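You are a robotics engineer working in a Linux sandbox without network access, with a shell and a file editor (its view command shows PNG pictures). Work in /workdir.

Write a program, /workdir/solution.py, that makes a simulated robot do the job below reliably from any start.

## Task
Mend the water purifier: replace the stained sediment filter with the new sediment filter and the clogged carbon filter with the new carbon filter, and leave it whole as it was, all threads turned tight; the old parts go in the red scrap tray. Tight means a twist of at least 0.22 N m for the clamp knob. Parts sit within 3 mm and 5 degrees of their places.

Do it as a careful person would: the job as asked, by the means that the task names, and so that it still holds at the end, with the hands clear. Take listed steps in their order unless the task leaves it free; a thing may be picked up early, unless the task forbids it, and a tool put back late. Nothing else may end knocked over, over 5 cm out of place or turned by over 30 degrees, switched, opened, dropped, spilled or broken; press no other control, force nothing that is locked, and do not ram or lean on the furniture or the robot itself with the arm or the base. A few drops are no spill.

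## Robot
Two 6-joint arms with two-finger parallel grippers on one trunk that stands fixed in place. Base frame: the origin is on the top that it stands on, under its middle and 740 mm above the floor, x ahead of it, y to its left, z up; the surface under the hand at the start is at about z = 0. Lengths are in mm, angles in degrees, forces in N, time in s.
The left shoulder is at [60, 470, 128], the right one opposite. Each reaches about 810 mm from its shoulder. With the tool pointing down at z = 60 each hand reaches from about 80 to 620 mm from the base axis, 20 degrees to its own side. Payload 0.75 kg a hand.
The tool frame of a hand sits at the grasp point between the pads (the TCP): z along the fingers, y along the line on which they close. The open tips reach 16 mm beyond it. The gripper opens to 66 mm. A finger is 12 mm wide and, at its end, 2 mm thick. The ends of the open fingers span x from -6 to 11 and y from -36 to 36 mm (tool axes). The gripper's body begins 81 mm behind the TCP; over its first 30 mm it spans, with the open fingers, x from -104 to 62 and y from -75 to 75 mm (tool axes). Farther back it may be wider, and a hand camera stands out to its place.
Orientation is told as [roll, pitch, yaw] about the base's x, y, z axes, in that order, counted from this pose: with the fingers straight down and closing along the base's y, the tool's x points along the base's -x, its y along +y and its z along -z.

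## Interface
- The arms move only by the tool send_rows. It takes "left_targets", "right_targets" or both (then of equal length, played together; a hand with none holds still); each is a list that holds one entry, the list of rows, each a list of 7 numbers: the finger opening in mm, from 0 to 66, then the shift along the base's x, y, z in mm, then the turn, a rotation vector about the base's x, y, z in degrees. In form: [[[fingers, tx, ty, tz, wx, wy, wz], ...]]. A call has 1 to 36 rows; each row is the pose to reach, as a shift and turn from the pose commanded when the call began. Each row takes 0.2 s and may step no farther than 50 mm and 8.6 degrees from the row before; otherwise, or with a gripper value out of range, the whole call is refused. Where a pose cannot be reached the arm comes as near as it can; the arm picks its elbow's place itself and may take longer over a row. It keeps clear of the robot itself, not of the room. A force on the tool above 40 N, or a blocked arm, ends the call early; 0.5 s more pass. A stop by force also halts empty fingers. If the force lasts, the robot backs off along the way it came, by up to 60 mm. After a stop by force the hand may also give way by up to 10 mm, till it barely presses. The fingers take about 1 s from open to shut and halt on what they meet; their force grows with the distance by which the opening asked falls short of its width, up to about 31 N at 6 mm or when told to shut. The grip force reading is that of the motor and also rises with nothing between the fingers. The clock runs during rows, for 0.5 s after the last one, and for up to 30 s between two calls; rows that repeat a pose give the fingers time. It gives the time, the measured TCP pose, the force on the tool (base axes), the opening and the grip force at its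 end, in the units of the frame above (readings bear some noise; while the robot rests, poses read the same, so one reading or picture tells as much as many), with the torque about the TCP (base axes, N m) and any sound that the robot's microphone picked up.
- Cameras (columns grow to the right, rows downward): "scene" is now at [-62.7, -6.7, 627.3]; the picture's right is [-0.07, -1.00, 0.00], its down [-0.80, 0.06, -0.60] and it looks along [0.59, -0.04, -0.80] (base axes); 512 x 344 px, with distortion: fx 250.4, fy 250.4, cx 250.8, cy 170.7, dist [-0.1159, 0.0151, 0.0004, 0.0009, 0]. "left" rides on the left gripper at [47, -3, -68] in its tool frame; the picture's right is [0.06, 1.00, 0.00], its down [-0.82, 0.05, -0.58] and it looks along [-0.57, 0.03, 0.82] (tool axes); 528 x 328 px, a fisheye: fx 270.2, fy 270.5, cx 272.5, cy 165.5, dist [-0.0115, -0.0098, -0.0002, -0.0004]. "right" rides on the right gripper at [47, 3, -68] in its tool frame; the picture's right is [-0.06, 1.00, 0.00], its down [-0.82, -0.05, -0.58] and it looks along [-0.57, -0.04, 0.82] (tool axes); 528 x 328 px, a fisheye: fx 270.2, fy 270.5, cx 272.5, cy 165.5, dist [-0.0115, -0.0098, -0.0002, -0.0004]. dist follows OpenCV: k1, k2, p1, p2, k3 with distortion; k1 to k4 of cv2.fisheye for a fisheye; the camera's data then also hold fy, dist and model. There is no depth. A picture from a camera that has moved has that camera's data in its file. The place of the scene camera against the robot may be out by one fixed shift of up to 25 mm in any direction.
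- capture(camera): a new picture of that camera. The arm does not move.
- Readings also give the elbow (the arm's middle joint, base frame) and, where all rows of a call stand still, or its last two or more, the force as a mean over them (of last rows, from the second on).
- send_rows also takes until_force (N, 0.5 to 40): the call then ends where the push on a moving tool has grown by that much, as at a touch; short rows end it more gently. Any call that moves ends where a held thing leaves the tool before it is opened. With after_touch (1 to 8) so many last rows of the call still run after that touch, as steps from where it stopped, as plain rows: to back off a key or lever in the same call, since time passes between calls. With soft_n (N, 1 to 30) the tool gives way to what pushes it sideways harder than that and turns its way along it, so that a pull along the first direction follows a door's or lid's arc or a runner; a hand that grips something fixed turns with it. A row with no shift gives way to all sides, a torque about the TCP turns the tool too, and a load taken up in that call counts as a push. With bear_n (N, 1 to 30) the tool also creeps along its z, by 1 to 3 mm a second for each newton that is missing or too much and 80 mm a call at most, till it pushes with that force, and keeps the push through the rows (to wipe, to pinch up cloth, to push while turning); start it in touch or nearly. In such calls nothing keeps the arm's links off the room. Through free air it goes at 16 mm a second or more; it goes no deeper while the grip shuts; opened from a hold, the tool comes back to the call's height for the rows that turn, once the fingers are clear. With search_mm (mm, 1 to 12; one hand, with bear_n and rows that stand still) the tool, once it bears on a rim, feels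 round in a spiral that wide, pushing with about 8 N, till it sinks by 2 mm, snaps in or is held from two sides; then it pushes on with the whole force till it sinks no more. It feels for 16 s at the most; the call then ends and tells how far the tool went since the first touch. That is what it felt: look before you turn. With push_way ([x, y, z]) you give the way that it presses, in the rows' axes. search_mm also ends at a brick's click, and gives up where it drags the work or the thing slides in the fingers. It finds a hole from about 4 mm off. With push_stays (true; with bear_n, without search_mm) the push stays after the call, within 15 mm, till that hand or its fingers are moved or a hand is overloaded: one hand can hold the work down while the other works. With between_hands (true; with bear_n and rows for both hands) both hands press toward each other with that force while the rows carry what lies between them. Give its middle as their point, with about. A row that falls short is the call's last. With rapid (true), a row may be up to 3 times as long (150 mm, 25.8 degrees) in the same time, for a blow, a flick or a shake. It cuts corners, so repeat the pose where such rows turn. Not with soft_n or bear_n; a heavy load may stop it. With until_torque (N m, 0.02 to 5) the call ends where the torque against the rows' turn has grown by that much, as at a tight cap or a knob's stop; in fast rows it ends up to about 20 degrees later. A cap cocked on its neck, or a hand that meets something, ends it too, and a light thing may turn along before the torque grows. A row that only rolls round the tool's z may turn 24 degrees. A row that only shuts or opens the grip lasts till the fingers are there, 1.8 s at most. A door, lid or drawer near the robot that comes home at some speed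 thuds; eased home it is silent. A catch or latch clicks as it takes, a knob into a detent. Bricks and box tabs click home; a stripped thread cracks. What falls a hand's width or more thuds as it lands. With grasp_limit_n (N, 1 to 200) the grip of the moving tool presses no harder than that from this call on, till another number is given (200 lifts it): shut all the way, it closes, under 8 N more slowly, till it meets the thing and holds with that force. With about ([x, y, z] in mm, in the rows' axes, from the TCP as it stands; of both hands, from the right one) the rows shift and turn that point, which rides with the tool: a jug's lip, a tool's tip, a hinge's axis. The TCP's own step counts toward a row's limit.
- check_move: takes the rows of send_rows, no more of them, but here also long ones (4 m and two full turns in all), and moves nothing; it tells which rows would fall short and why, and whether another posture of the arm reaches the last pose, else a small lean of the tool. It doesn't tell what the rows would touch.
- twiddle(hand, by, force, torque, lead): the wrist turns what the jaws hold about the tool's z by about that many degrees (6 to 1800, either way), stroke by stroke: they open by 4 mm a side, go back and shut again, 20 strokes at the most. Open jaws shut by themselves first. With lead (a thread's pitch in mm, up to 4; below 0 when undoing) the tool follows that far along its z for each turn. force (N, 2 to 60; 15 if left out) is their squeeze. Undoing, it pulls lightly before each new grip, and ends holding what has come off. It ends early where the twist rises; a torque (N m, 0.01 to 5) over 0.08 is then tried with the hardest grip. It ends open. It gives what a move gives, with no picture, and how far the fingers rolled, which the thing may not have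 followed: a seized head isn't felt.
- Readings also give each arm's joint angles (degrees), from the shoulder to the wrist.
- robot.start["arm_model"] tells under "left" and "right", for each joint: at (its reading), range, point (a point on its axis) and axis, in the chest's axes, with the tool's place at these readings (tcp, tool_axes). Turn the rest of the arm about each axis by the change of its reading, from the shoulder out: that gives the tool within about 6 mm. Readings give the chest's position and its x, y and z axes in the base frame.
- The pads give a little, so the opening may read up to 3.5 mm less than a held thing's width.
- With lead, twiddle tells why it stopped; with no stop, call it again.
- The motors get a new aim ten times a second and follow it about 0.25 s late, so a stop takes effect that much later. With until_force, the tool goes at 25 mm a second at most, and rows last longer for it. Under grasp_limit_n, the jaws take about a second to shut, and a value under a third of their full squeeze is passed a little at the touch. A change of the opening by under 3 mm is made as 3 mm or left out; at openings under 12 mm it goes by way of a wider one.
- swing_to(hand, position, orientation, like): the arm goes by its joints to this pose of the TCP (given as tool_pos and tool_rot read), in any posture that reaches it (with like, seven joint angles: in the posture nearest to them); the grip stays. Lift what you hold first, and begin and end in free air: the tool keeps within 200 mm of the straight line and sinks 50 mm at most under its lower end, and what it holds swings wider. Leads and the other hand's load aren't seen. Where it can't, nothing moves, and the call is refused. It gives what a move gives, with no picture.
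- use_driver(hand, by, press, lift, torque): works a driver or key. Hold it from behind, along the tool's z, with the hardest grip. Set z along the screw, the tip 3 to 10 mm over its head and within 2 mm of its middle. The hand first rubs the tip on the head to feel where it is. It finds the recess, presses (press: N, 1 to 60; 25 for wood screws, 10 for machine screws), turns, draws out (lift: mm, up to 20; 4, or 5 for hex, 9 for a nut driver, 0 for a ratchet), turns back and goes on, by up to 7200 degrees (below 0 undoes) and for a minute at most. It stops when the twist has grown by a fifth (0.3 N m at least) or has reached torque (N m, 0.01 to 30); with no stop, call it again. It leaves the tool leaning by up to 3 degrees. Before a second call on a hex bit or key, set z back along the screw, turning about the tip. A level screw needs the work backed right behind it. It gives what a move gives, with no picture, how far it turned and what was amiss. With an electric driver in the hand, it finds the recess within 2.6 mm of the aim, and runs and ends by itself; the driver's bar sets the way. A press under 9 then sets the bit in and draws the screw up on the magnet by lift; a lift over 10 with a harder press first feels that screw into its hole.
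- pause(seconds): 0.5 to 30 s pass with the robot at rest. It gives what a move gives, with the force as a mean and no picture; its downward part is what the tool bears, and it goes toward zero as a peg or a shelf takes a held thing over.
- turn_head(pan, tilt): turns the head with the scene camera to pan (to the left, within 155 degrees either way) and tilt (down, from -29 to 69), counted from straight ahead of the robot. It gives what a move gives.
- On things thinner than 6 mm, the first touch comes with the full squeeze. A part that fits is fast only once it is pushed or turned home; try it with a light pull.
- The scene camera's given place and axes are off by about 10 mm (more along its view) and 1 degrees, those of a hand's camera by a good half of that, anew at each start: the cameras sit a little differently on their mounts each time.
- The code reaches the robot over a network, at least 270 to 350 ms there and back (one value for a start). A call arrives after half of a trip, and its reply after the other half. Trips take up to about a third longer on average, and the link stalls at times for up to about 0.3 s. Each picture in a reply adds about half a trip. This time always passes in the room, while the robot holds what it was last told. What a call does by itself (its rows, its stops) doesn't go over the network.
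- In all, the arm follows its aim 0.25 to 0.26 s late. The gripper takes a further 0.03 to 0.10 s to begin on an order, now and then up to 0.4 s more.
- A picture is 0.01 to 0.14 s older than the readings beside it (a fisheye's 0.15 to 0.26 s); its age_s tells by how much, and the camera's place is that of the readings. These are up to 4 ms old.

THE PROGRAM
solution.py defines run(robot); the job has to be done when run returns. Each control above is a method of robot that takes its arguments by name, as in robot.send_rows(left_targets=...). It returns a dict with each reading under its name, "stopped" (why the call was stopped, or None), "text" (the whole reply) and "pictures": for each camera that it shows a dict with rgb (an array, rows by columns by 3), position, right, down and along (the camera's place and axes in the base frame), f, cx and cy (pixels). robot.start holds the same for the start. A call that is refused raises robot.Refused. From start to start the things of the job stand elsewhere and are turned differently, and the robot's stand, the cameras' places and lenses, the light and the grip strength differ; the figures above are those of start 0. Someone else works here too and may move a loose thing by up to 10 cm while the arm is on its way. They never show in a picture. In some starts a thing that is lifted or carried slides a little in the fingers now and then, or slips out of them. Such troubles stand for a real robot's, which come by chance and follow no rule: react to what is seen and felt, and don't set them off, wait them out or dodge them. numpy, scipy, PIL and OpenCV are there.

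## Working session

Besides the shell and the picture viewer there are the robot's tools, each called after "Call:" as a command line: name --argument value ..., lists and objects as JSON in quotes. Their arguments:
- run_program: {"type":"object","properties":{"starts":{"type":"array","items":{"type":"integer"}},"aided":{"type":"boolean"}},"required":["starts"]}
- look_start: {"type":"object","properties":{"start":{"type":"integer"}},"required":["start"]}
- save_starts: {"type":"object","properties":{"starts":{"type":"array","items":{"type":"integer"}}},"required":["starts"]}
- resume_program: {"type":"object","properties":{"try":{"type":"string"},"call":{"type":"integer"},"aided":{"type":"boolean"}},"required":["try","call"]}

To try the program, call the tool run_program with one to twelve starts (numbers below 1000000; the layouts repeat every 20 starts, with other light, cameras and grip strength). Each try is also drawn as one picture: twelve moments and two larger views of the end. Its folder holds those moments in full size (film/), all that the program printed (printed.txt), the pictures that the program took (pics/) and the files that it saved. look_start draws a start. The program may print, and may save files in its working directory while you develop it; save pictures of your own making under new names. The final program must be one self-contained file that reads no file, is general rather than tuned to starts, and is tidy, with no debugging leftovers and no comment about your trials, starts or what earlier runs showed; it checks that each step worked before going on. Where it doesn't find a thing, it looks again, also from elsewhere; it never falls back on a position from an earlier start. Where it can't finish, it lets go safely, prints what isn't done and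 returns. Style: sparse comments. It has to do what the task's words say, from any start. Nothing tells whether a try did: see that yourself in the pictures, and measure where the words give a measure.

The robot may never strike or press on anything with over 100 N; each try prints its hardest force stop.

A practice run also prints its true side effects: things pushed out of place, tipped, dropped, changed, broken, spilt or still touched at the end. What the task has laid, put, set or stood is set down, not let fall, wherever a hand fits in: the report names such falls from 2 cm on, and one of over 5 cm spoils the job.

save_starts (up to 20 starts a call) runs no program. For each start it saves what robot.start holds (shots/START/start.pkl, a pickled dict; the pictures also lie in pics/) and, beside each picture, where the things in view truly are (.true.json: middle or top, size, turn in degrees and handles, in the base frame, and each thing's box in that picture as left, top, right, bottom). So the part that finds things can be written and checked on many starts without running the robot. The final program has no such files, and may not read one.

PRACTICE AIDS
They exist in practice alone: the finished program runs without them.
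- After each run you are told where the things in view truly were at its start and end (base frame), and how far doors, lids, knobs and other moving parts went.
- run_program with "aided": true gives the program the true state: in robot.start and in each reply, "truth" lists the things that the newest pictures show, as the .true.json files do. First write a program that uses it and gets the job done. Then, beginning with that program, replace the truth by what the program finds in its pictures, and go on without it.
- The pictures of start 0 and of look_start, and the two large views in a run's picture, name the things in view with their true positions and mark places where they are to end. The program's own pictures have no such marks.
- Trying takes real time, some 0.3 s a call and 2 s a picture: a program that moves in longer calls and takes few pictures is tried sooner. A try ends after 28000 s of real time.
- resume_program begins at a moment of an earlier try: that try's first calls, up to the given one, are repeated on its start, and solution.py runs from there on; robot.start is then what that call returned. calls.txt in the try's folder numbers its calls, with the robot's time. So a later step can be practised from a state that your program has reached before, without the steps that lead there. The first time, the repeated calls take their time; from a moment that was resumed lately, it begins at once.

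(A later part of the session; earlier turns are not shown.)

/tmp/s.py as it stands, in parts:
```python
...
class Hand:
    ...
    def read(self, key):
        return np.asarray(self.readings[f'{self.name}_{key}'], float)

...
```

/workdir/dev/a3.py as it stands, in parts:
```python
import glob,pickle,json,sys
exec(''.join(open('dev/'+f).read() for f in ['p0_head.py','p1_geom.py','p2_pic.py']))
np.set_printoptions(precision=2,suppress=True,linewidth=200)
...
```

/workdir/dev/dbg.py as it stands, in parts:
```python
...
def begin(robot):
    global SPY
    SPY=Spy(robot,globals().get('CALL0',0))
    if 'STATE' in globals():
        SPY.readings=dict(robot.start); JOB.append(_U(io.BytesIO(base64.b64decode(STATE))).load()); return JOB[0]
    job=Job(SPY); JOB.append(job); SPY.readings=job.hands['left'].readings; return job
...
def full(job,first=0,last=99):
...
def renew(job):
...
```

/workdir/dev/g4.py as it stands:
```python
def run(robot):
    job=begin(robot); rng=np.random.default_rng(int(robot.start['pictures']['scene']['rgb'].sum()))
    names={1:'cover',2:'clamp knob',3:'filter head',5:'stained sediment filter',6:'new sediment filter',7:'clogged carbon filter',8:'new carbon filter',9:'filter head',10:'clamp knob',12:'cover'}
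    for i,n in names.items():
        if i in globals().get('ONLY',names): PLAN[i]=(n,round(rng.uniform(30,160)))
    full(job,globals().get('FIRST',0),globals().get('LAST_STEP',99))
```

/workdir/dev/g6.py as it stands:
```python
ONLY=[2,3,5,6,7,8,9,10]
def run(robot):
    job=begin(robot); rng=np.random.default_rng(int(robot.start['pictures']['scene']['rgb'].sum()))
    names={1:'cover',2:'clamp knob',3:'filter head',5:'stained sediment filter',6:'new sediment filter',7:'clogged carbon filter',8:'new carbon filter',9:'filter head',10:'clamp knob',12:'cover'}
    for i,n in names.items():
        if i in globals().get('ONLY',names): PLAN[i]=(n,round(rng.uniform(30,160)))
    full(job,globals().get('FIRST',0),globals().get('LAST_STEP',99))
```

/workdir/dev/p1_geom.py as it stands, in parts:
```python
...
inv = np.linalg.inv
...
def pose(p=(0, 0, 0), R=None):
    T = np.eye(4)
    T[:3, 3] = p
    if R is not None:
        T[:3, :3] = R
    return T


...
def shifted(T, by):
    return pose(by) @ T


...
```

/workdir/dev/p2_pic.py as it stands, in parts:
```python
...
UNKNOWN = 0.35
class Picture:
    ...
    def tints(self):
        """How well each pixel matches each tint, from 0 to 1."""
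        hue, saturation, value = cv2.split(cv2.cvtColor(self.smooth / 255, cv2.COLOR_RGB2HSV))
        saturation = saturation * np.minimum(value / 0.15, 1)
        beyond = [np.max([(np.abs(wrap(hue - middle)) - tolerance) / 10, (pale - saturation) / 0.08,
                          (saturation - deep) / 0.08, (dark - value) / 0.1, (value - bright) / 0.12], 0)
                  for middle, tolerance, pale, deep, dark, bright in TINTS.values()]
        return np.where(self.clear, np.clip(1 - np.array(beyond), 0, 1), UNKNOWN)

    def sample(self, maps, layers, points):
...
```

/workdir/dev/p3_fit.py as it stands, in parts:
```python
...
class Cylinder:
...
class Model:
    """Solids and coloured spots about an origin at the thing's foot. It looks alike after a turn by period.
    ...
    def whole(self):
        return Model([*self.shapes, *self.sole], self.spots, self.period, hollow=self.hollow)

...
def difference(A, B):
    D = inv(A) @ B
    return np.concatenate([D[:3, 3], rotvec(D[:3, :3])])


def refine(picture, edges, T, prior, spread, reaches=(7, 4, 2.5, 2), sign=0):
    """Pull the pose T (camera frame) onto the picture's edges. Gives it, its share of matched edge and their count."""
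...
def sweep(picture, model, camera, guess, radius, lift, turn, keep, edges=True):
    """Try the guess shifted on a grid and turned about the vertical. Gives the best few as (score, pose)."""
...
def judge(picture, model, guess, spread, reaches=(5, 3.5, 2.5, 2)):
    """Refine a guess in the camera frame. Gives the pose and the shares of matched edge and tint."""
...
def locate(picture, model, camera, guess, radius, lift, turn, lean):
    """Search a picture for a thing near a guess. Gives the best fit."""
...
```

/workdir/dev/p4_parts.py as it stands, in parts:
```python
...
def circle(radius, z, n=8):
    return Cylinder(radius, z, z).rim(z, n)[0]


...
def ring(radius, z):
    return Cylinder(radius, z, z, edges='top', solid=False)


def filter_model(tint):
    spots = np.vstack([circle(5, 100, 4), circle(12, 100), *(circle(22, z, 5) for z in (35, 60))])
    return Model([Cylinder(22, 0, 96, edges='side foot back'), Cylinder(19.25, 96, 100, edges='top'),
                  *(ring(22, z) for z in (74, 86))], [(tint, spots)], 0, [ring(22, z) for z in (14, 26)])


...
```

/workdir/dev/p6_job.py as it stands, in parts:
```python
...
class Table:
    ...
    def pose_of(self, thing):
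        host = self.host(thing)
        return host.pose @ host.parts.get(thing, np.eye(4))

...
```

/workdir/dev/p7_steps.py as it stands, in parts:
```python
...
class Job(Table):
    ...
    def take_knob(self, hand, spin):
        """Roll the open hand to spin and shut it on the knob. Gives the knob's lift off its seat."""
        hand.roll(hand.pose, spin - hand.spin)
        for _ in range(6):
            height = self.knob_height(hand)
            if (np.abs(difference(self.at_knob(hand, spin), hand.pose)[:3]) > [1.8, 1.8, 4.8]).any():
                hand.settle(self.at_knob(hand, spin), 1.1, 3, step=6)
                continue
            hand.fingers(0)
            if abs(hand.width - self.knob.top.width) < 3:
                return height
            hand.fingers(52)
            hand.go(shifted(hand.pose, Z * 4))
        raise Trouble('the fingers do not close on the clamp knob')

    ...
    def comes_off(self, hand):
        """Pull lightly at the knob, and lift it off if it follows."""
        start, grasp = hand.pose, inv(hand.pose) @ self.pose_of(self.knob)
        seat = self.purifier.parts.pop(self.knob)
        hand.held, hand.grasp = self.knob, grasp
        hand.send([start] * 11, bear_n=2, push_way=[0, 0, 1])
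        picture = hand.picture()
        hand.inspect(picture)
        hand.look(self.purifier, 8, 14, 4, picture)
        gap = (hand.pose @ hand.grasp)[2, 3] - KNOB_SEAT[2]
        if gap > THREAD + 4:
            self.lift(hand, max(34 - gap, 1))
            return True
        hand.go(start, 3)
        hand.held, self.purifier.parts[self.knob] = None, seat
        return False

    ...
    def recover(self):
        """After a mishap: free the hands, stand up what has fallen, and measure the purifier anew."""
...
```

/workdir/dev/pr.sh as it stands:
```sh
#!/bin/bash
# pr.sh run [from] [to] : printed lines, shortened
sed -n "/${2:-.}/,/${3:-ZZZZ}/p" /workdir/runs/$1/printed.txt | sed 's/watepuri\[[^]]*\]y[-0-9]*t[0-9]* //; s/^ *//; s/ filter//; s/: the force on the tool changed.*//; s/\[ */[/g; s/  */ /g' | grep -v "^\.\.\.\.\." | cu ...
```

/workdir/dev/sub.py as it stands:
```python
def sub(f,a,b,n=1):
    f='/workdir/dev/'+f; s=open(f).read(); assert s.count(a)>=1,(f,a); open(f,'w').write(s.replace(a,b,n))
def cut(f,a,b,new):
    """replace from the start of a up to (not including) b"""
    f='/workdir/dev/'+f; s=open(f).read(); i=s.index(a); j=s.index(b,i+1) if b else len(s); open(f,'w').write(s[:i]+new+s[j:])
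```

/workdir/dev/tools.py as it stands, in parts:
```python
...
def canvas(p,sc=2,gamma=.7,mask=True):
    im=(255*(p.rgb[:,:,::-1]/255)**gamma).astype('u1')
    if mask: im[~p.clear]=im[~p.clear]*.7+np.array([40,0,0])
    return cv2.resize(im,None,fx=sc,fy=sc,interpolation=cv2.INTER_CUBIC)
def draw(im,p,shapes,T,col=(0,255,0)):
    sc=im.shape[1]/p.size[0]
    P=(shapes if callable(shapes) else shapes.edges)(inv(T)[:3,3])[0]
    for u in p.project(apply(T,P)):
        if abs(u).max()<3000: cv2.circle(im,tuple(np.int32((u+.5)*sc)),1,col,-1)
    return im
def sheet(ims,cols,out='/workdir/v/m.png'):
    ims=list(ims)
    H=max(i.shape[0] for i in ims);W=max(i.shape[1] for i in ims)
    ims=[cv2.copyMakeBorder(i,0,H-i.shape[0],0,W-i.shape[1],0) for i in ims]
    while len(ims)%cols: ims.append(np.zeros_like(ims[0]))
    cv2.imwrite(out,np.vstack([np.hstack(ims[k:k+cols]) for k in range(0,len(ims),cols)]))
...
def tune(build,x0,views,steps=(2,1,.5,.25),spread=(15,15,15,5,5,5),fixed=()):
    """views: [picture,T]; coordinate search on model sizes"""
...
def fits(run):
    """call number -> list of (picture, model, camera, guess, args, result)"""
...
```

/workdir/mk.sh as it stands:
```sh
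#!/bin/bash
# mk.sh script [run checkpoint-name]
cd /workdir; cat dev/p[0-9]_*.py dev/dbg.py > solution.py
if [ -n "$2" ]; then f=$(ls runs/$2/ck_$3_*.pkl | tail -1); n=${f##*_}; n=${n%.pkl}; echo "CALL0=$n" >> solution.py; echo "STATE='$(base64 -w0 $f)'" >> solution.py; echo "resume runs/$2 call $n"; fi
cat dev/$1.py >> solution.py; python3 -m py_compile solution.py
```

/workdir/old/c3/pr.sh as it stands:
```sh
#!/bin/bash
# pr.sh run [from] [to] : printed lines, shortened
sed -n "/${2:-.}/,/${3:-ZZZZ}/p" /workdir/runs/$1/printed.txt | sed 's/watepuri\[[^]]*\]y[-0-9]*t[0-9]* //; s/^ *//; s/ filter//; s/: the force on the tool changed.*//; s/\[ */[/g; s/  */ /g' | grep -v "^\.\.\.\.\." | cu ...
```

View /workdir/v/m.png

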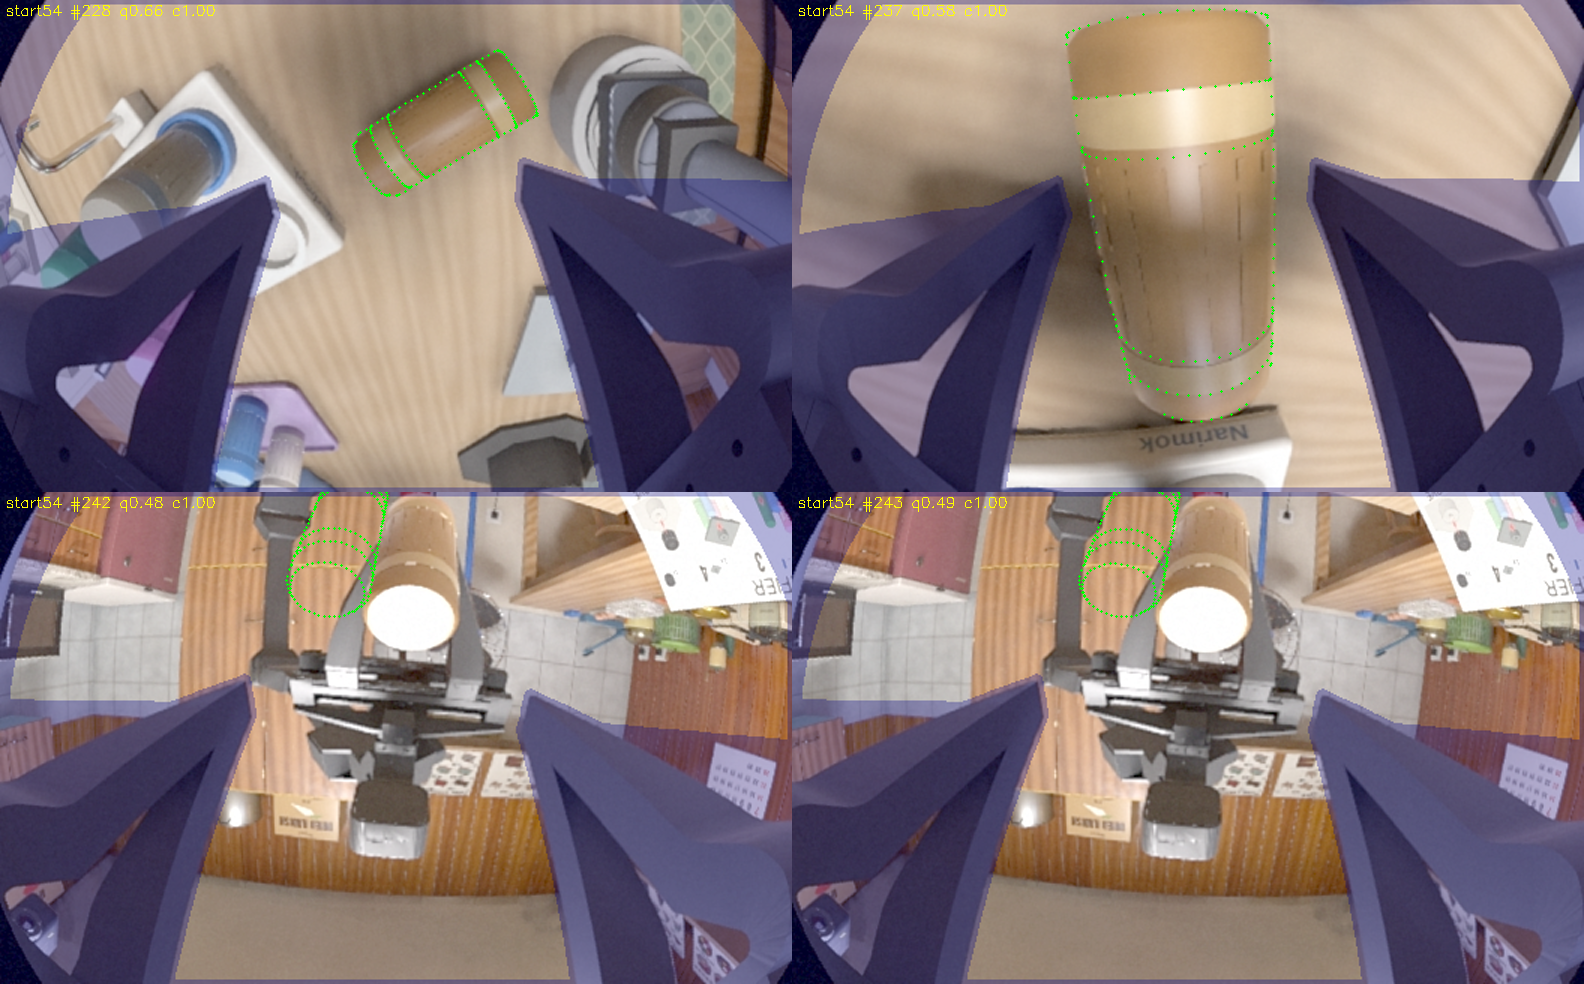

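```bash
cd /workdir; cat > dev/k3.py <<'E'
exec(open('/workdir/dev/tools.py').read())
F=fits('053_start54')
views=[[F[n][0][0],F[n][0][5][0]] for n in (228,230,233,237)]
def build(r,a,b,c,rc,rb):
    return Model([Cylinder(r,c,100-c,edges='side'),Cylinder(rc,100-c,100,edges='top'),Cylinder(rc,0,c,edges='foot'),*(ring(rb,z) for z in (a,b,100-a,100-b))],[],0)
x=tune(build,dict(r=22,a=14,b=26,c=4,rc=19.25,rb=22),views,steps=(1,.5,.25),spread=(15,15,15,5,5,.01))
p,m,cam,g,a,o=F[242][0]
print(a,o[1:])
for dx in (10,15,20):
    T=shifted(cam@g,X*(dx-10)); 
    for M in (m,Model(build(**x).shapes,m.spots,0)):
        f=judge(p,M,T,[15,15,25,8,8,.01],(9,6,4,2.5,2)); print(dx,f.pose[:3,3],f[1:])
ims=[draw(canvas(v[0],2),v[0],build(**x),v[1]) for v in views[2:]]+[draw(draw(canvas(p,2),p,M,f.pose),p,m,cam@g,(0,0,255))]
sheet(ims,2)
E
python3 dev/k3.py
```

```text
1 {'r': 22, 'a': 14, 'b': 28, 'c': 3, 'rc': 19.25, 'rb': 20} 0.8274
0.5 {'r': 22, 'a': 14, 'b': 28, 'c': 3.5, 'rc': 19.25, 'rb': 20} 0.8304
0.25 {'r': 22, 'a': 14, 'b': 28, 'c': 3.25, 'rc': 19.25, 'rb': 20} 0.8308
(18, 25, 15, 8) (np.float64(0.48276223558273634), np.float32(1.0))
10 [  -0.49 -130.38  215.63] (np.float64(0.3731553236506439), np.float32(0.44444445))
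10 [  -0.82 -129.25  212.94] (np.float64(0.32990081711061897), np.float32(0.44444445))
15 [  -1.45 -134.25  217.56] (np.float64(0.5194184972101209), np.float32(0.33333334))
15 [  -1.44 -137.33  218.02] (np.float64(0.6643575553493117), np.float32(0.33333334))
20 [   6.4  -136.73  229.07] (np.float64(0.7833930002796453), np.float32(0.33333334))
20 [   5.46 -137.33  225.97] (np.float64(0.8463916893431619), np.float32(0.33333334))
```

View /workdir/v/m.png

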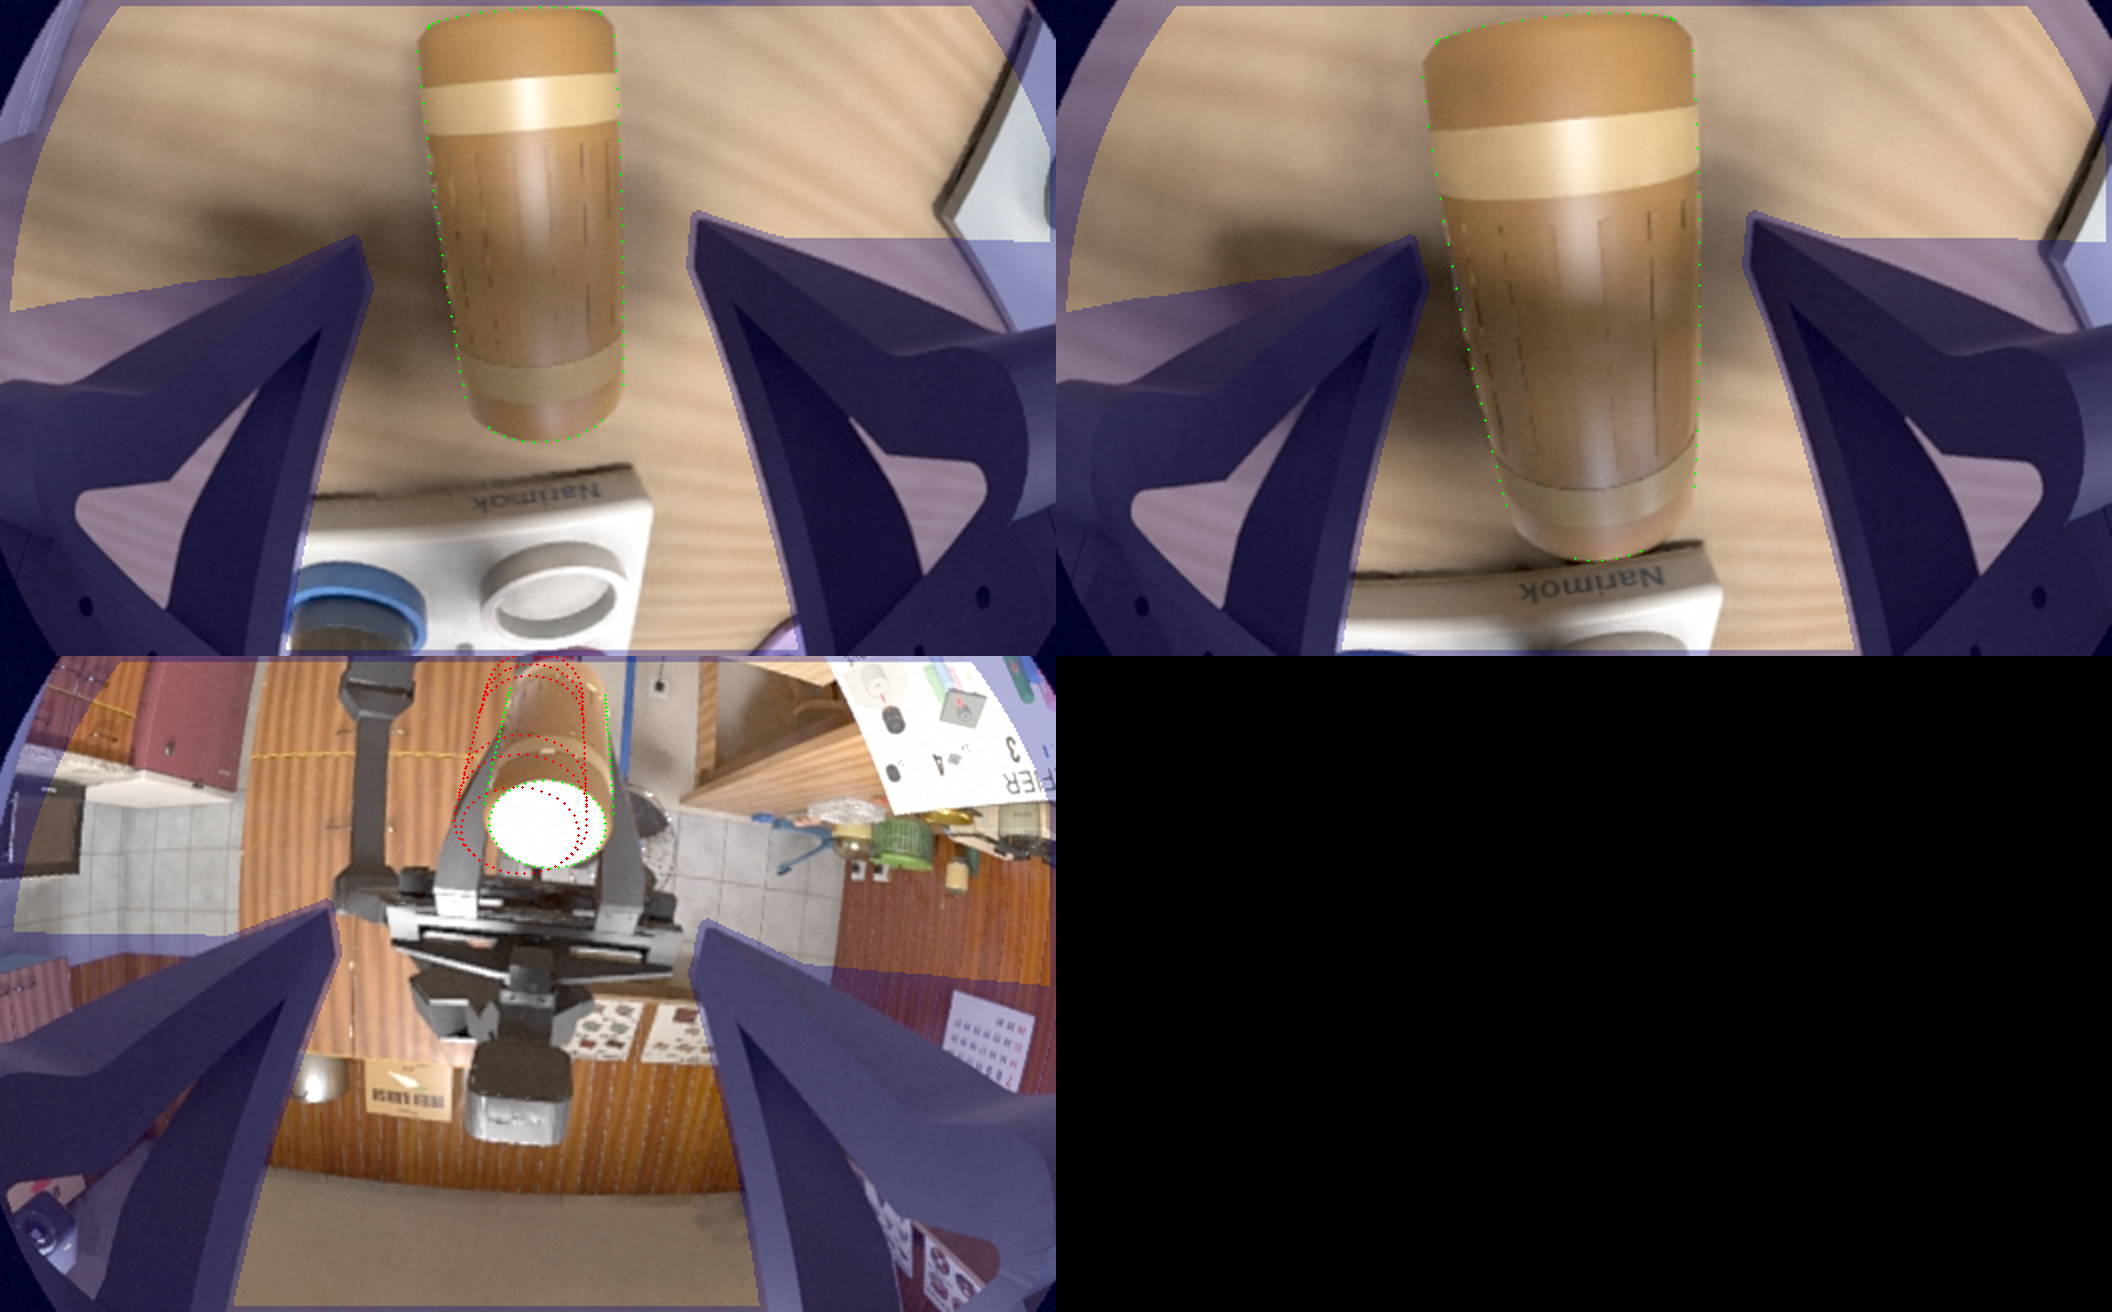

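```bash
cd /workdir; cat > dev/k3.py <<'E'
exec(open('/workdir/dev/tools.py').read())
F=fits('053_start54')
views=[[F[n][0][0],F[n][0][5][0]] for n in (228,230,233,237)]
def build(r,a,b,c,rc,e):
    return Model([Cylinder(r,c,100-c,edges='side'),Cylinder(rc,100-c,100,edges='top'),Cylinder(rc,0,c,edges='foot'),*(ring(r+e,z) for z in (a,b,100-a,100-b))],[],0)
x=tune(build,dict(r=22,a=14,b=26,c=4,rc=19.25,e=.3),views,steps=(1,.5,.25),spread=(15,15,15,5,5,.01),fixed=('e','r'))
for v in views: print(refine(v[0],build(**x).edges,v[1],v[1],(15,15,15,5,5,.01))[1])
sheet([draw(canvas(v[0],2.4),v[0],build(**x),v[1])[:,350:950] for v in views[2:]],2)
E
python3 dev/k3.py
```

```text
1 {'r': 22, 'a': 14, 'b': 28, 'c': 3, 'rc': 19.25, 'e': 0.3} 0.6804
0.5 {'r': 22, 'a': 14, 'b': 28, 'c': 3, 'rc': 19.75, 'e': 0.3} 0.6836
0.25 {'r': 22, 'a': 14, 'b': 28, 'c': 3.25, 'rc': 19.75, 'e': 0.3} 0.6837
0.698760636539256
0.6979713919317622
0.6740911892610961
0.6587392136907154
```

View /workdir/v/m.png

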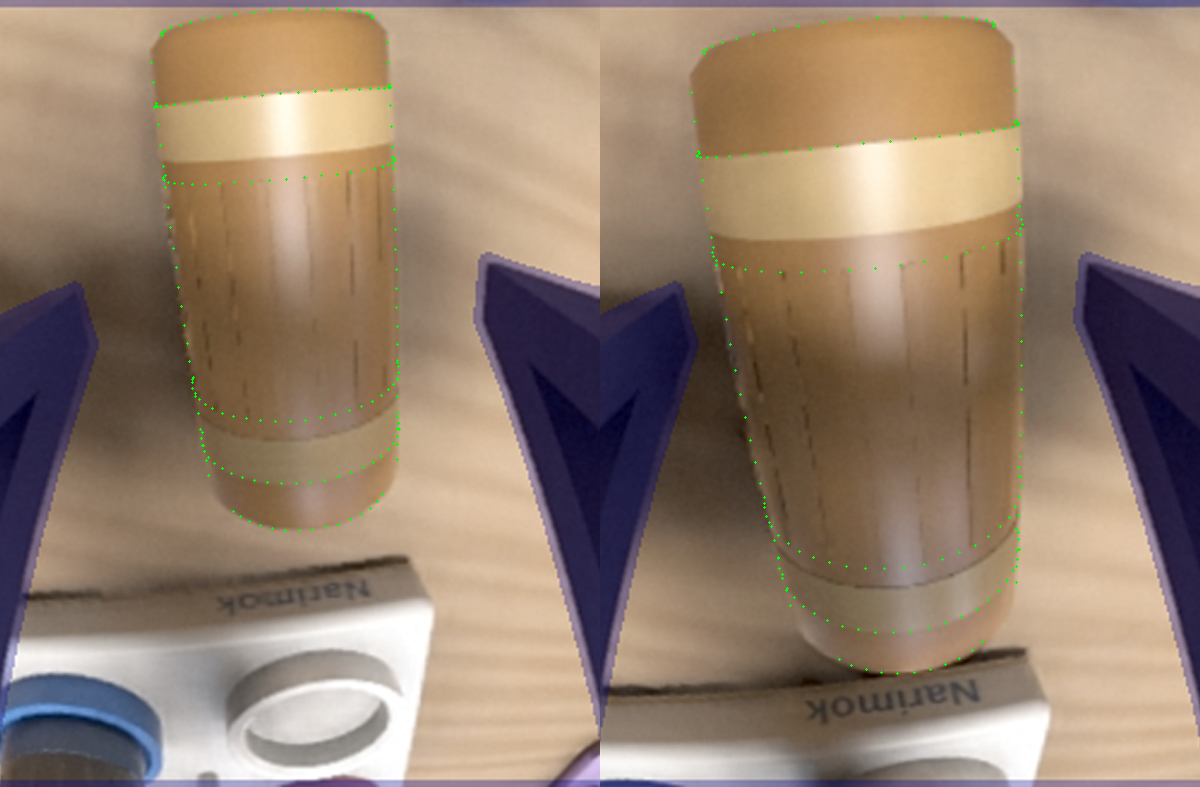

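```bash
cd /workdir; cat > dev/k4.py <<'E'
exec(open('/workdir/dev/tools.py').read())
def new(tint):
    spots = np.vstack([circle(11, 100), *(circle(22, z, 7) for z in (35, 50, 65))])
    return Model([Cylinder(22, 3, 97, edges='side foot back'), Cylinder(19.5, 0, 100, edges='top'), ring(22, 76), ring(22, 86)],
                 [(tint, spots)], 0, [ring(19.5, 0), ring(22, 14), ring(22, 24)])
R=collections.defaultdict(list)
for run in sorted(glob.glob('/workdir/runs/04[0-6]_*')+glob.glob('/workdir/runs/03[6-9]_*')+glob.glob('/workdir/runs/050_*')+['053_start54']):
    try: F=fits(os.path.basename(run))
    except Exception as e: continue
    for n,L in F.items():
        for p,m,cam,g,a,o in L:
            if m.period==0 and m.height==100 and len(m.spots)==1 and o[1]>.5:
                tint=m.spots[0][0]; lying=len(m.shapes)>4; M=new(tint); O=filter_model(tint)
                if lying: M,O=M.whole(),O.whole()
                sp=[15,15,a[1]+1,a[3],a[3],.01]
                f,h=judge(p,M,o[0],sp),judge(p,O,o[0],sp)
                R[tint,p.fisheye,lying].append((h.share,f.share,h.tint,f.tint,*difference(h.pose,f.pose)[:3]))
for k,v in sorted(R.items()):
    v=np.array(v); print(k,len(v),'mean',v.mean(0),'min',v.min(0)[:4],'p10',np.percentile(v,10,0)[:4])
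E
timeout 560 python3 dev/k4.py
```

```text
('blue', False, False) 40 mean [ 0.91  0.92  0.82  0.79 -1.49 -0.65  0.07] min [0.86 0.86 0.78 0.66] p10 [0.88 0.87 0.78 0.68]
('blue', True, False) 73 mean [ 0.79  0.78  0.78  0.55 -0.22  0.09 -0.86] min [0.7  0.68 0.67 0.4 ] p10 [0.75 0.74 0.75 0.47]
('brown', True, False) 27 mean [ 0.74  0.75  0.99  0.97 -2.53 -0.06 -1.46] min [0.57 0.45 0.89 0.8 ] p10 [0.65 0.67 0.93 0.84]
('brown', True, True) 17 mean [ 0.67  0.82  1.    1.   -0.93 -0.23 -0.2 ] min [0.58 0.73 1.   1.  ] p10 [0.62 0.77 1.   1.  ]
('grey', True, False) 6 mean [ 0.83  0.81  0.61  0.39  0.15 -0.11 -1.07] min [0.75 0.69 0.27 0.18] p10 [0.79 0.75 0.4  0.26]
('white', False, False) 38 mean [ 0.86  0.87  0.94  0.93 -1.46 -0.86  0.11] min [0.81 0.82 0.84 0.68] p10 [0.83 0.84 0.92 0.89]
('white', True, False) 63 mean [ 0.78  0.78  0.86  0.8  -0.35  0.11 -0.99] min [0.64 0.64 0.   0.  ] p10 [0.72 0.73 0.72 0.49]
```

```bash
cd /workdir; python3 - <<'E'
exec(open('dev/sub.py').read())
sub('p4_parts.py','''    return Model([Cylinder(22, 0, 96, edges='side foot back'), Cylinder(19.25, 96, 100, edges='top'),
                  *(ring(22, z) for z in (74, 86))], [(tint, spots)], 0, [ring(22, z) for z in (14, 26)])
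''','''    return Model([Cylinder(22, 3, 97, edges='side foot back'), Cylinder(19.5, 0, 100, edges='top'), ring(22, 76), ring(22, 86)],
                 [(tint, spots)], 0, [ring(19.5, 0), ring(22, 14), ring(22, 24)])
''')
sub('p2_pic.py','''        return np.where(self.clear, np.clip(1 - np.array(beyond), 0, 1), UNKNOWN)
''','''        glare = self.smooth.min(-1) > 235
        return np.where(self.clear, np.clip(1 - np.array(beyond), UNKNOWN * glare, 1), UNKNOWN)
''')
E
cat > dev/k3.py <<'E'
exec(open('/workdir/dev/tools.py').read())
F=fits('053_start54')
for n in (242,243):
    p,m,cam,g,a,o=F[n][0]
    f=locate(p,filter_model('brown').whole(),cam,g,*a); print(f.pose[:3,3],f[1:])
    print([(round(s,2),(cam@T)[:3,3]) for s,T in sweep(p,filter_model('brown').whole(),cam,g,18,25,15,5)])
E
python3 dev/k3.py
```

```text
[   6.45 -137.77  229.04] (np.float64(0.8130558968550791), np.float64(0.5666666666666667))
[(np.float64(0.84), array([   4.49, -140.11,  229.08])), (np.float64(0.72), array([   3.73, -124.92,  220.43])), (np.float64(0.71), array([   5.27, -118.68,  203.67])), (np.float64(0.68), array([  -3.14, -159.37,  231.57])), (np.float64(0.67), array([  16.82, -157.84,  233.01]))]
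[   6.02 -137.19  228.08] (np.float64(0.7814049405363833), np.float64(0.5666666666666667))
[(np.float64(0.83), array([   4.6 , -138.59,  225.86])), (np.float64(0.74), array([   5.14, -116.87,  204.52])), (np.float64(0.7), array([   3.68, -114.92,  213.29])), (np.float64(0.69), array([   9.18, -125.46,  200.6 ])), (np.float64(0.67), array([  -2.91, -156.32,  225.12]))]
```

```bash
cd /workdir; ./mk.sh g2 050_start54 lying
```

```text
resume runs/050_start54 call 210
```

Call:
resume_program --try "runs/050_start54" --call 210 --aided true

```text
start 54: the program ran to its end; ended at 790 s after 56 calls; force stops 0; side effects: none; picture: runs/054_start54/film.png
truly, at the start (base frame, mm): water purifier middle [304.0, -10.0, 83.0], turned -70.0 degrees; new sediment filter middle [364.0, 335.0, 54.0], turned 40.0 degrees; new carbon filter middle [383.0, 266.0, 54.0], turned -89.0 degrees; purifier cover middle [295.0, 16.0, 164.0], turned -70.0 degrees; stained sediment filter middle [246.0, 39.0, 76.0], turned -70.0 degrees; clogged carbon filter middle [272.0, -33.0, 76.0], turned -70.0 degrees; scrap top [324.0, -313.0, 4.0], turned -116.0 degrees; red scrap tray middle [324.0, -313.0, 15.0], turned -116.0 degrees; purple spares tray middle [382.0, 302.0, 7.0], turned -89.0 degrees; purifier leaflet middle [603.0, -51.0, 133.0], turned -88.0 degrees
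truly, at the end (base frame, mm): 
...........................................................................................................................................................................................................................................................................................................................................................................................................................................................................................................................................................................................................................................................................................................................................................................................................................................................................................................................................................................................................................................................................................................................................................................................................................................................................................................................................................................................................................................................................................................................................................................................................................................................................................................................................................................................................................................................................................................................................................................................................................................................................................................................................................................................................................................................................................................................................................................................................................................................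........................................................................................................................................
```

```bash
cd /workdir; W=200 dev/pr.sh 054_start54 | grep -v choose
```

```text
== trouble done at call 210, t=622
hunt #215 9s at [170. -31. 132.] 0.41/0.00 [126. -7. 22.] l90 | 0.38/0.00 [126. -7. 22.] l90 | 0.07/0.00 [355. -89. 15.] l95 staisedi[119, -9, 22]y-68t90
hunt #218 5s at [126. -7. 44.] 0.66/0.26 [105. -4. 22.] l90 | 0.65/0.27 [105. -4. 22.] l90 | 0.65/0.27 [105. -4. 22.] l90 staisedi[119, -9, 22]y-68t90
hunt #223 5s at [403. 33. 0.] 0.72/0.27 [105. -4. 22.] l90 | 0.72/0.27 [105. -4. 22.] l90 | 0.59/0.26 [105. -4. 22.] l90 staisedi[119, -9, 22]y-68t90
SEARCH #223 29s stained sediment [105.2 -4.2 22.2] lean 90 staisedi[119, -9, 22]y-68t90
look #228 r stained sediment ok q0.78 c1.00 0.6s [105.1 -4.9 22.2] l90 d [0.1 -0.4 -0.4 0.2 -0.1 0. ] staisedi[119, -9, 22]y-68t90
look #230 r stained sediment ok q0.73 c1.00 0.6s [103.2 -4.3 22.5] l91 d [-1. 0.8 -1.5 -0.4 0.7 0. ] staisedi[119, -9, 22]y-68t90
look #234 r stained sediment ok q0.73 c1.00 0.2s [103.9 -5.2 22.3] l90 d [0.6 -1.4 0.3 -0.3 -0.5 0. ] staisedi[119, -9, 22]y-68t90
close_in #234 t705 right [99. -8.1 31.6] z [-4.6 -2.4 -57.1] q6 60.5 F [0.3 -2.8 -2.2] Tz -0.01 w 64.4
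seize #235 t708 right [99.2 -7.2 31.9] z [-4.6 -2.3 -57.1] q6 60.5 F [0.1 2.1 -0.1] Tz 0.02 w 43.0
lift #236 t710 right [98.5 -10.2 47. ] z [-4.8 -3.7 -57. ] q6 60.5 F [-0.4 0. -5.1] Tz -0.01 w 43.0
carry #237 t715 right [263.7 1.4 329.9] z [-1. 35.9 -44.7] q6 -33.6 F [1.3 4. -3.9] Tz -0.08 w 43.0
look #239 l stained sediment ok q0.83 c0.55 1.3s [272.8 6.7 325.3] l47 d [-2.8 -10.7 -4.5 -1.8 0.1 -0. ] staisedi[275, 4, 327]y7t134
look #241 l stained sediment ok q0.83 c0.54 0.8s [273.8 5.2 327.6] l47 d [-2.8 -1.1 0.5 -0.1 0.1 -0. ] staisedi[275, 4, 328]y7t134
look #244 l stained sediment ok q0.84 c0.51 1.3s [274.2 4.3 329.1] l46 d [-1.5 -0.5 0.3 -0.2 -0.3 1.4] staisedi[275, 4, 330]y7t134
look #245 l stained sediment ok q0.83 c0.51 1.2s [274.1 4.1 329.4] l46 d [-0.3 0.1 0.1 0. -0. 0. ] staisedi[275, 4, 330]y7t134
look #246 l stained sediment ok q0.85 c0.48 1.4s [274. 4. 329.7] l46 d [-0.4 0.1 0.1 0. 0. -0. ] staisedi[275, 4, 331]y7t134
look #249 l stained sediment ok q0.81 c0.52 0.2s [274.8 3.4 331.4] l46 d [-1.5 -0.7 0.7 0.1 -0.2 0. ] staisedi[275, 3, 332]y7t134
close_in #249 t747 left [273.2 35.5 356.9] z [2.6 -52.2 -23.4] q6 -58.3 F [1.5 -0.8 -0.6] Tz -0.01 w 66.1
seize #250 t750 left [272.9 35.1 357.5] z [2.6 -52.3 -23.3] q6 -58.1 F [0.4 -0.3 -0.4] Tz -0.09 w 43.0
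carry #254 t764 left [141. -61.1 120.8] z [0.2 -19.4 -53.9] q6 -11.5 F [-1.6 10.7 -0.9] Tz -0.04 w 43.0
inspect #255 stained sediment ok [27.8 0.2 87.1] axis [-19.7 -0. ] at [141.6 -64.3 29.4] y90.8 staisedi[138, -64, 78]y4t179
bear 1.1 #257 t769 left [139.2 -71.2 92.3] z [-0.2 -21.1 -53.3] q6 -12.9 F [0.3 -1.2 8.5] Tz 0.04 w 43.0
bear 1.1 #258 t771 left [139.2 -71.3 92.3] z [-0.2 -21.1 -53.3] q6 -12.9 F [0.9 -3.3 8. ] Tz 0.02 w 43.0
look #261 l stained sediment ok q0.82 c1.00 0.2s [139. -73.8] y90.0 d [-0.5 3.6] skew [-0.1 -0.6] rise -3.3 
look #264 l purifier ok q0.75 c0.74 2.6s [299.8 17.4] y-70.6 d [0.9 0.4] skew [0.1 -1. ] rise -1.9 
== recovered done at call 264, t=782
```

```bash
cd /workdir; cat > dev/g3.py <<'E'
def run(robot):
    job=begin(robot); renew(job)
    try: job.recover()
    except Trouble as e: print('TROUBLE',e)
    full(job,2,2)
E
ls runs/050_start55/ck_trouble*; grep -n "DROP\|Trying" runs/050_start55/printed.txt | head; f=$(ls runs/050_start55/ck_trouble_*.pkl); grep -n "== trouble" runs/050_start55/printed.txt
```

```text
runs/050_start55/ck_trouble_106.pkl
runs/050_start55/ck_trouble_137.pkl
runs/050_start55/ck_trouble_139.pkl
runs/050_start55/ck_trouble_156.pkl
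45:Trying to unscrew the clamp knob: the clamp knob slipped out of the fingers.
64:   DROP clamp knob
68:Trying to unscrew the clamp knob: the left hand met something.
73:Trying to unscrew the clamp knob: the clamp knob slipped out of the fingers.
91:Trying to unscrew the clamp knob: the clamp knob slipped out of the fingers.
110:Trying to unscrew the clamp knob: the clamp knob slipped out of the fingers.
46:== trouble done at call 106, t=284
69:== trouble done at call 137, t=444
74:== trouble done at call 139, t=448
92:== trouble done at call 156, t=519
```

```bash
cd /workdir; cp runs/050_start55/ck_trouble_106.pkl runs/050_start55/ck_rod_106.pkl; ./mk.sh g3 050_start55 rod
```

```text
resume runs/050_start55 call 106
```

Call:
resume_program --try "runs/050_start55" --call 106 --aided true

```text
start 55: the program ran to its end; ended at 464 s after 50 calls; force stops 0; side effects: none; picture: runs/055_start55/film.png
truly, at the start (base frame, mm): water purifier middle [329.0, 0.0, 83.0], turned -116.0 degrees; new sediment filter middle [395.0, 278.0, 54.0], turned -104.0 degrees; new carbon filter middle [378.0, 208.0, 54.0], turned -104.0 degrees; membrane filter middle [359.0, -26.0, 76.0], turned -116.0 degrees; purifier cover middle [341.0, 25.0, 164.0], turned -116.0 degrees; stained sediment filter middle [324.0, 76.0, 76.0], turned -116.0 degrees; clogged carbon filter middle [291.0, 8.0, 76.0], turned -116.0 degrees; scrap top [382.0, -377.0, 4.0], turned -83.0 degrees; purple spares tray middle [386.0, 243.0, 7.0], turned -104.0 degrees; purifier leaflet middle [597.0, -116.0, 133.0], turned -85.0 degrees; red scrap tray middle [382.0, -377.0, 15.0], turned -83.0 degrees
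truly, at the end (base frame, mm): water purifier middle [329.0, 1.0, 83.0], turned -115.0 degrees; new sediment filter middle [395.0, 278.0, 54.0], turned -104.0 degrees; new carbon filter middle [378.0, 208.0, 54.0], turned -104.0 degrees; membrane filter middle [359.0, -25.0, 76.0], turned -115.0 degrees; mineral filter middle [391.0, 44.0, 76.0], turned -115.0 degrees; filter head middle [341.0, 26.0, 136.0], turned -115.0 degrees; purifier cover middle [20.0, -232.0, 39.0], turned -92.0 degrees; clamp knob middle [202.0, 273.0, 11.0], turned 141.0 degrees; stained sediment filter middle [323.0, 76.0, 76.0], turned -115.0 degrees; clogged carbon filter middle [290.0, 8.0, 76.0], turned -115.0 degrees; scrap top [382.0, -377.0, 4.0], turned -83.0 degrees; red scrap tray middle [382.0, -377.0, 15.0], turned -83.0 degrees; purple spares tray middle [386.0, 243.0, 7.0], turned -104.0 degrees; blue shorts middle [511.0, 478.0, 34.0], its own corners (two of the hem, then the upper outer ends) [[521.0, 524.0, 1.0], [392.0, 515.0, 1.0], [393.0, 411.0, 6.0], [541.0, 385.0, 2.0]], the middle of its top edge [435.0, 458.0, 1.0], 18% lying open
...........................................................................................................................................................................................................................................................................................................................................................................................................................................................................................................................................................................................................................................................................................................................................................................................................................................................................................................................................................................................................................................................................................................................................................................................................................................................................................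........................................................................................................................................................................................................................................................................................................................................................................................................................................................................................................................................................................................................................................................................................................................................................................................................................................................................................................................................................................................................................................................................................................................................................................................................................................................................................................
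```

```bash
cd /workdir; W=190 dev/pr.sh 055_start55 | grep -v choose; sed -n 36,45p runs/050_start55/printed.txt | cut -c1-190
```

```text
== trouble done at call 106, t=284
hunt #111 4s at [340. 33. 202.] 0.36/0.00 [336. 29. 178.] l1 | 0.35/0.00 [347. 30. 167.] l1 | 0.33/0.00 [361. 31. 153.] l3 clamknob[341, 26, 170]y-27t0
hunt #113 28s at [336. 29. 189.] 0.47/0.11 [342. 34. 171.] l1 | 0.47/0.11 [342. 34. 171.] l1 | 0.46/0.09 [342. 34. 171.] l1 clamknob[341, 26, 170]y-27t0
hunt #116 52s at [466. 39. 0.] 0.61/0.13 [346. 32. 173.] l3 | 0.61/0.14 [346. 32. 173.] l3 | 0.61/0.14 [346. 32. 173.] l3 clamknob[341, 26, 170]y-27t0
SEARCH #116 95s clamp knob [346.4 32.1 172.7] lean 3 clamknob[341, 26, 170]y-27t0
look #118 l purifier ok q0.84 c1.00 2.1s [341.3 34. ] y-21.3 d [0.2 3.5] skew [2.1 2.5] rise -2.4 filthead[341, 26, 136]y-115t0 clamknob[341, 26, 170]y-27t0
== recovered done at call 118, t=367
look #120 l purifier ok q0.85 c1.00 2.2s [341.5 34.1] y-21.4 d [0.2 0.1] skew [2.1 2.5] rise -2.3 filthead[341, 26, 136]y-115t0 clamknob[341, 26, 170]y-27t0
look #122 l purifier ok q0.83 c1.00 2.0s [337.5 31.1] y-20.9 d [-4.1 -3.1] skew [1.4 2.7] rise -2.8 filthead[341, 26, 136]y-115t0 clamknob[341, 26, 170]y-27t0
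look #124 l purifier ok q0.82 c1.00 2.7s [337.2 31.8] y-20.8 d [-0.2 0.7] skew [1.5 2.8] rise -2.5 filthead[341, 26, 136]y-115t0 clamknob[341, 26, 170]y-27t0
look #128 l purifier ok q0.77 c1.00 0.4s [336.3 32. ] y-20.4 d [-0.9 0.2] skew [1.5 2.9] rise -2.1 filthead[341, 26, 136]y-115t0 clamknob[341, 26, 170]y-27t0
close_in #128 t398 left [339. 30. 180.2] z [0. 0.1 -57.3] q6 1.4 F [-2.4 5.1 -3.1] Tz 0.02 w 54.0
look #130 l purifier ok q0.78 c1.00 0.3s [342.5 29.2] y-20.4 d [6.1 -2.8] skew [2.2 1.7] rise -2.4 filthead[341, 26, 136]y-115t0 clamknob[341, 26, 170]y-27t0
look #134 l purifier ok q0.77 c1.00 0.4s [341.9 29.1] y-20.4 d [-0.6 -0.1] skew [2.1 1.8] rise -2.4 filthead[341, 26, 136]y-115t0 clamknob[341, 26, 170]y-27t0
inspect #137 clamp knob ok [-0.9 -0.2 23.7] axis [-0.2 0.4] at [341. 29.5 157.9] y-20.5 clamknob[341, 26, 170]y-27t0
look #137 l purifier ok q0.87 c1.00 1.0s [341.5 29. ] y-20.5 d [-0.3 -0.1] skew [2. 1.9] rise -2.7 filthead[341, 26, 136]y-115t0 clamknob[341, 26, 170]y-27t0
inspect #141 clamp knob FAIL [-3. -3.4 31.4] axis [0.6 -0.4] at [341.5 30.9 178.6] y-20.4 clamknob[338, 24, 198]y-57t0
look #141 l purifier ok q0.70 c0.98 0.5s [344.5 24.2] y-21.0 d [3. -4.8] skew [2. 0.7] rise -2.7 filthead[341, 26, 136]y-115t0 clamknob[338, 24, 198]y-57t0
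lift #142 t432 left [340.8 24.3 219.1] z [1.1 -1.4 -57.3] q6 165.1 F [-7. 11.9 -5.9] Tz -0.01 w 32.4
carry #144 t440 left [196.4 275.1 78. ] z [0.1 -0.8 -57.3] q6 -0.3 F [2.2 -5.2 -0.1] Tz 0.04 w 32.4
inspect #145 clamp knob FAIL [-3. -3.4 31.4] axis [0.6 -0.4] at [195.5 270.2 46.7] y179.4 clamknob[197, 274, 68]y141t2
bear 6.5 #147 t446 left [201.4 274.9 37.9] z [-0. -0.3 -57.3] q6 -1.2 F [-0.3 -0.8 2.3] Tz 0.02 w 32.4
bear -0.6 #148 t448 left [201.3 275.1 30.8] z [-0.1 -0.2 -57.3] q6 -1.3 F [-1. -1.1 2.6] Tz 0.01 w 32.4
bear -7.4 #149 t450 left [201.6 275. 24. ] z [-0. -0.3 -57.3] q6 -1.4 F [0.6 -0.4 2.7] Tz 0.04 w 32.4
bear -10.1 #150 t452 left [201.5 275.1 21.3] z [-0. -0.3 -57.3] q6 -1.5 F [-1.4 -0.6 8.5] Tz 0.01 w 32.4
bear -10.0 #151 t454 left [201.6 275.1 21.4] z [-0. -0.3 -57.3] q6 -1.5 F [-0.4 0.7 7.8] Tz 0.03 w 32.4
look #154 l clamp knob ok q0.83 c0.89 0.3s [200.2 276.3] y179.9 d [-0.5 5.8] skew [1.8 1.3] rise -0.9 clamknob[202, 273, 11]y141t0
== s2 done at call 154, t=458
ALL DONE
      look #75 l purifier ok q0.75 c1.00 0.3s [341.6  30.1] y-21.4 d [-0.4  0.3] skew [2.2 2.2] rise -2.8 watepuri[329, 0, 83]y-116t0 filthead[341, 25, 136]y-116t0 clamknob[341, 25, 165]y-17
      look #80 l purifier ok q0.77 c1.00 0.3s [340.8  30.5] y-21.4 d [-0.8  0.4] skew [2.1 2.4] rise -2.6 watepuri[329, 0, 83]y-116t0 filthead[341, 25, 136]y-116t0 clamknob[341, 25, 166]y151
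      look #83 l purifier ok q0.76 c1.00 0.3s [340.7  30.7] y-21.3 d [-0.1  0.2] skew [2.1 2.4] rise -2.9 watepuri[329, 0, 83]y-116t0 filthead[341, 25, 136]y-116t0 clamknob[341, 25, 166]y151
      look #88 l purifier ok q0.77 c1.00 0.4s [340.9  30.7] y-21.4 d [ 0.2 -0. ] skew [2.1 2.2] rise -2.9 watepuri[329, 0, 83]y-116t0 filthead[341, 25, 136]y-116t0 clamknob[341, 25, 167]y121
      look #93 l purifier ok q0.75 c1.00 0.4s [340.4  30.7] y-21.5 d [-0.5 -0.1] skew [2.1 2.4] rise -3.2 watepuri[329, 0, 83]y-116t0 filthead[341, 25, 136]y-116t0 clamknob[341, 25, 168]y89t
      look #98 l purifier ok q0.74 c1.00 0.4s [340.6  31. ] y-21.5 d [0.2 0.3] skew [2.2 2.5] rise -3.3 watepuri[329, 0, 83]y-116t0 filthead[341, 25, 136]y-116t0 clamknob[341, 25, 169]y59t0
      look #103 l purifier ok q0.79 c1.00 0.4s [341.1  30.5] y-21.3 d [ 0.5 -0.4] skew [2.1 2.3] rise -2.7 watepuri[329, 0, 83]y-116t0 filthead[341, 25, 136]y-116t0 clamknob[341, 25, 170]y32
      STOP 105 stopped in row 7 (left hand): the held thing left the tool; the commanded pose is now the measured one
SLIP 106 clamp knob at [339.8  32.6 180.8] t=284  w 0.0
Trying to unscrew the clamp knob: the clamp knob slipped out of the fingers.
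```

```bash
cd /workdir; python3 - <<'E'
exec(open('dev/sub.py').read())
sub('p7_steps.py','''            if abs(hand.width - self.knob.top.width) < 3:
                return height
''','''            if abs(hand.width - self.knob.top.width) < 3:
                hand.grasp = inv(hand.pose) @ self.pose_of(self.knob)
                return height
''')
sub('p7_steps.py','''        start, grasp = hand.pose, inv(hand.pose) @ self.pose_of(self.knob)
        seat = self.purifier.parts.pop(self.knob)
        hand.held, hand.grasp = self.knob, grasp
''','''        start, seat, hand.held = hand.pose, self.purifier.parts.pop(self.knob), self.knob
''')
E
cat dev/sum.sh; (echo "ONLY=[5,6,7,8]; LAST_STEP=8"; cat dev/g4.py) > dev/g6.py; ./mk.sh g6
```

```text
#!/bin/bash
for r in /workdir/runs/$1_*; do echo "--- $(basename $r)"; grep -aE "^(SLIP|Trying|GAVE|ALL DONE|   SEARCH|Traceback|[A-Za-z]*Error|== recovered|Not done|The purifier)|STOP.*limit|STOP.*block" $r/printed.txt | sed 's/ filter//g; s/\[ */[/g; s/  */ /g; s/ done at call//; s/slipped out of the fingers/slipped/' | grep -v "slipped\.$" | cut -c1-150; done
```

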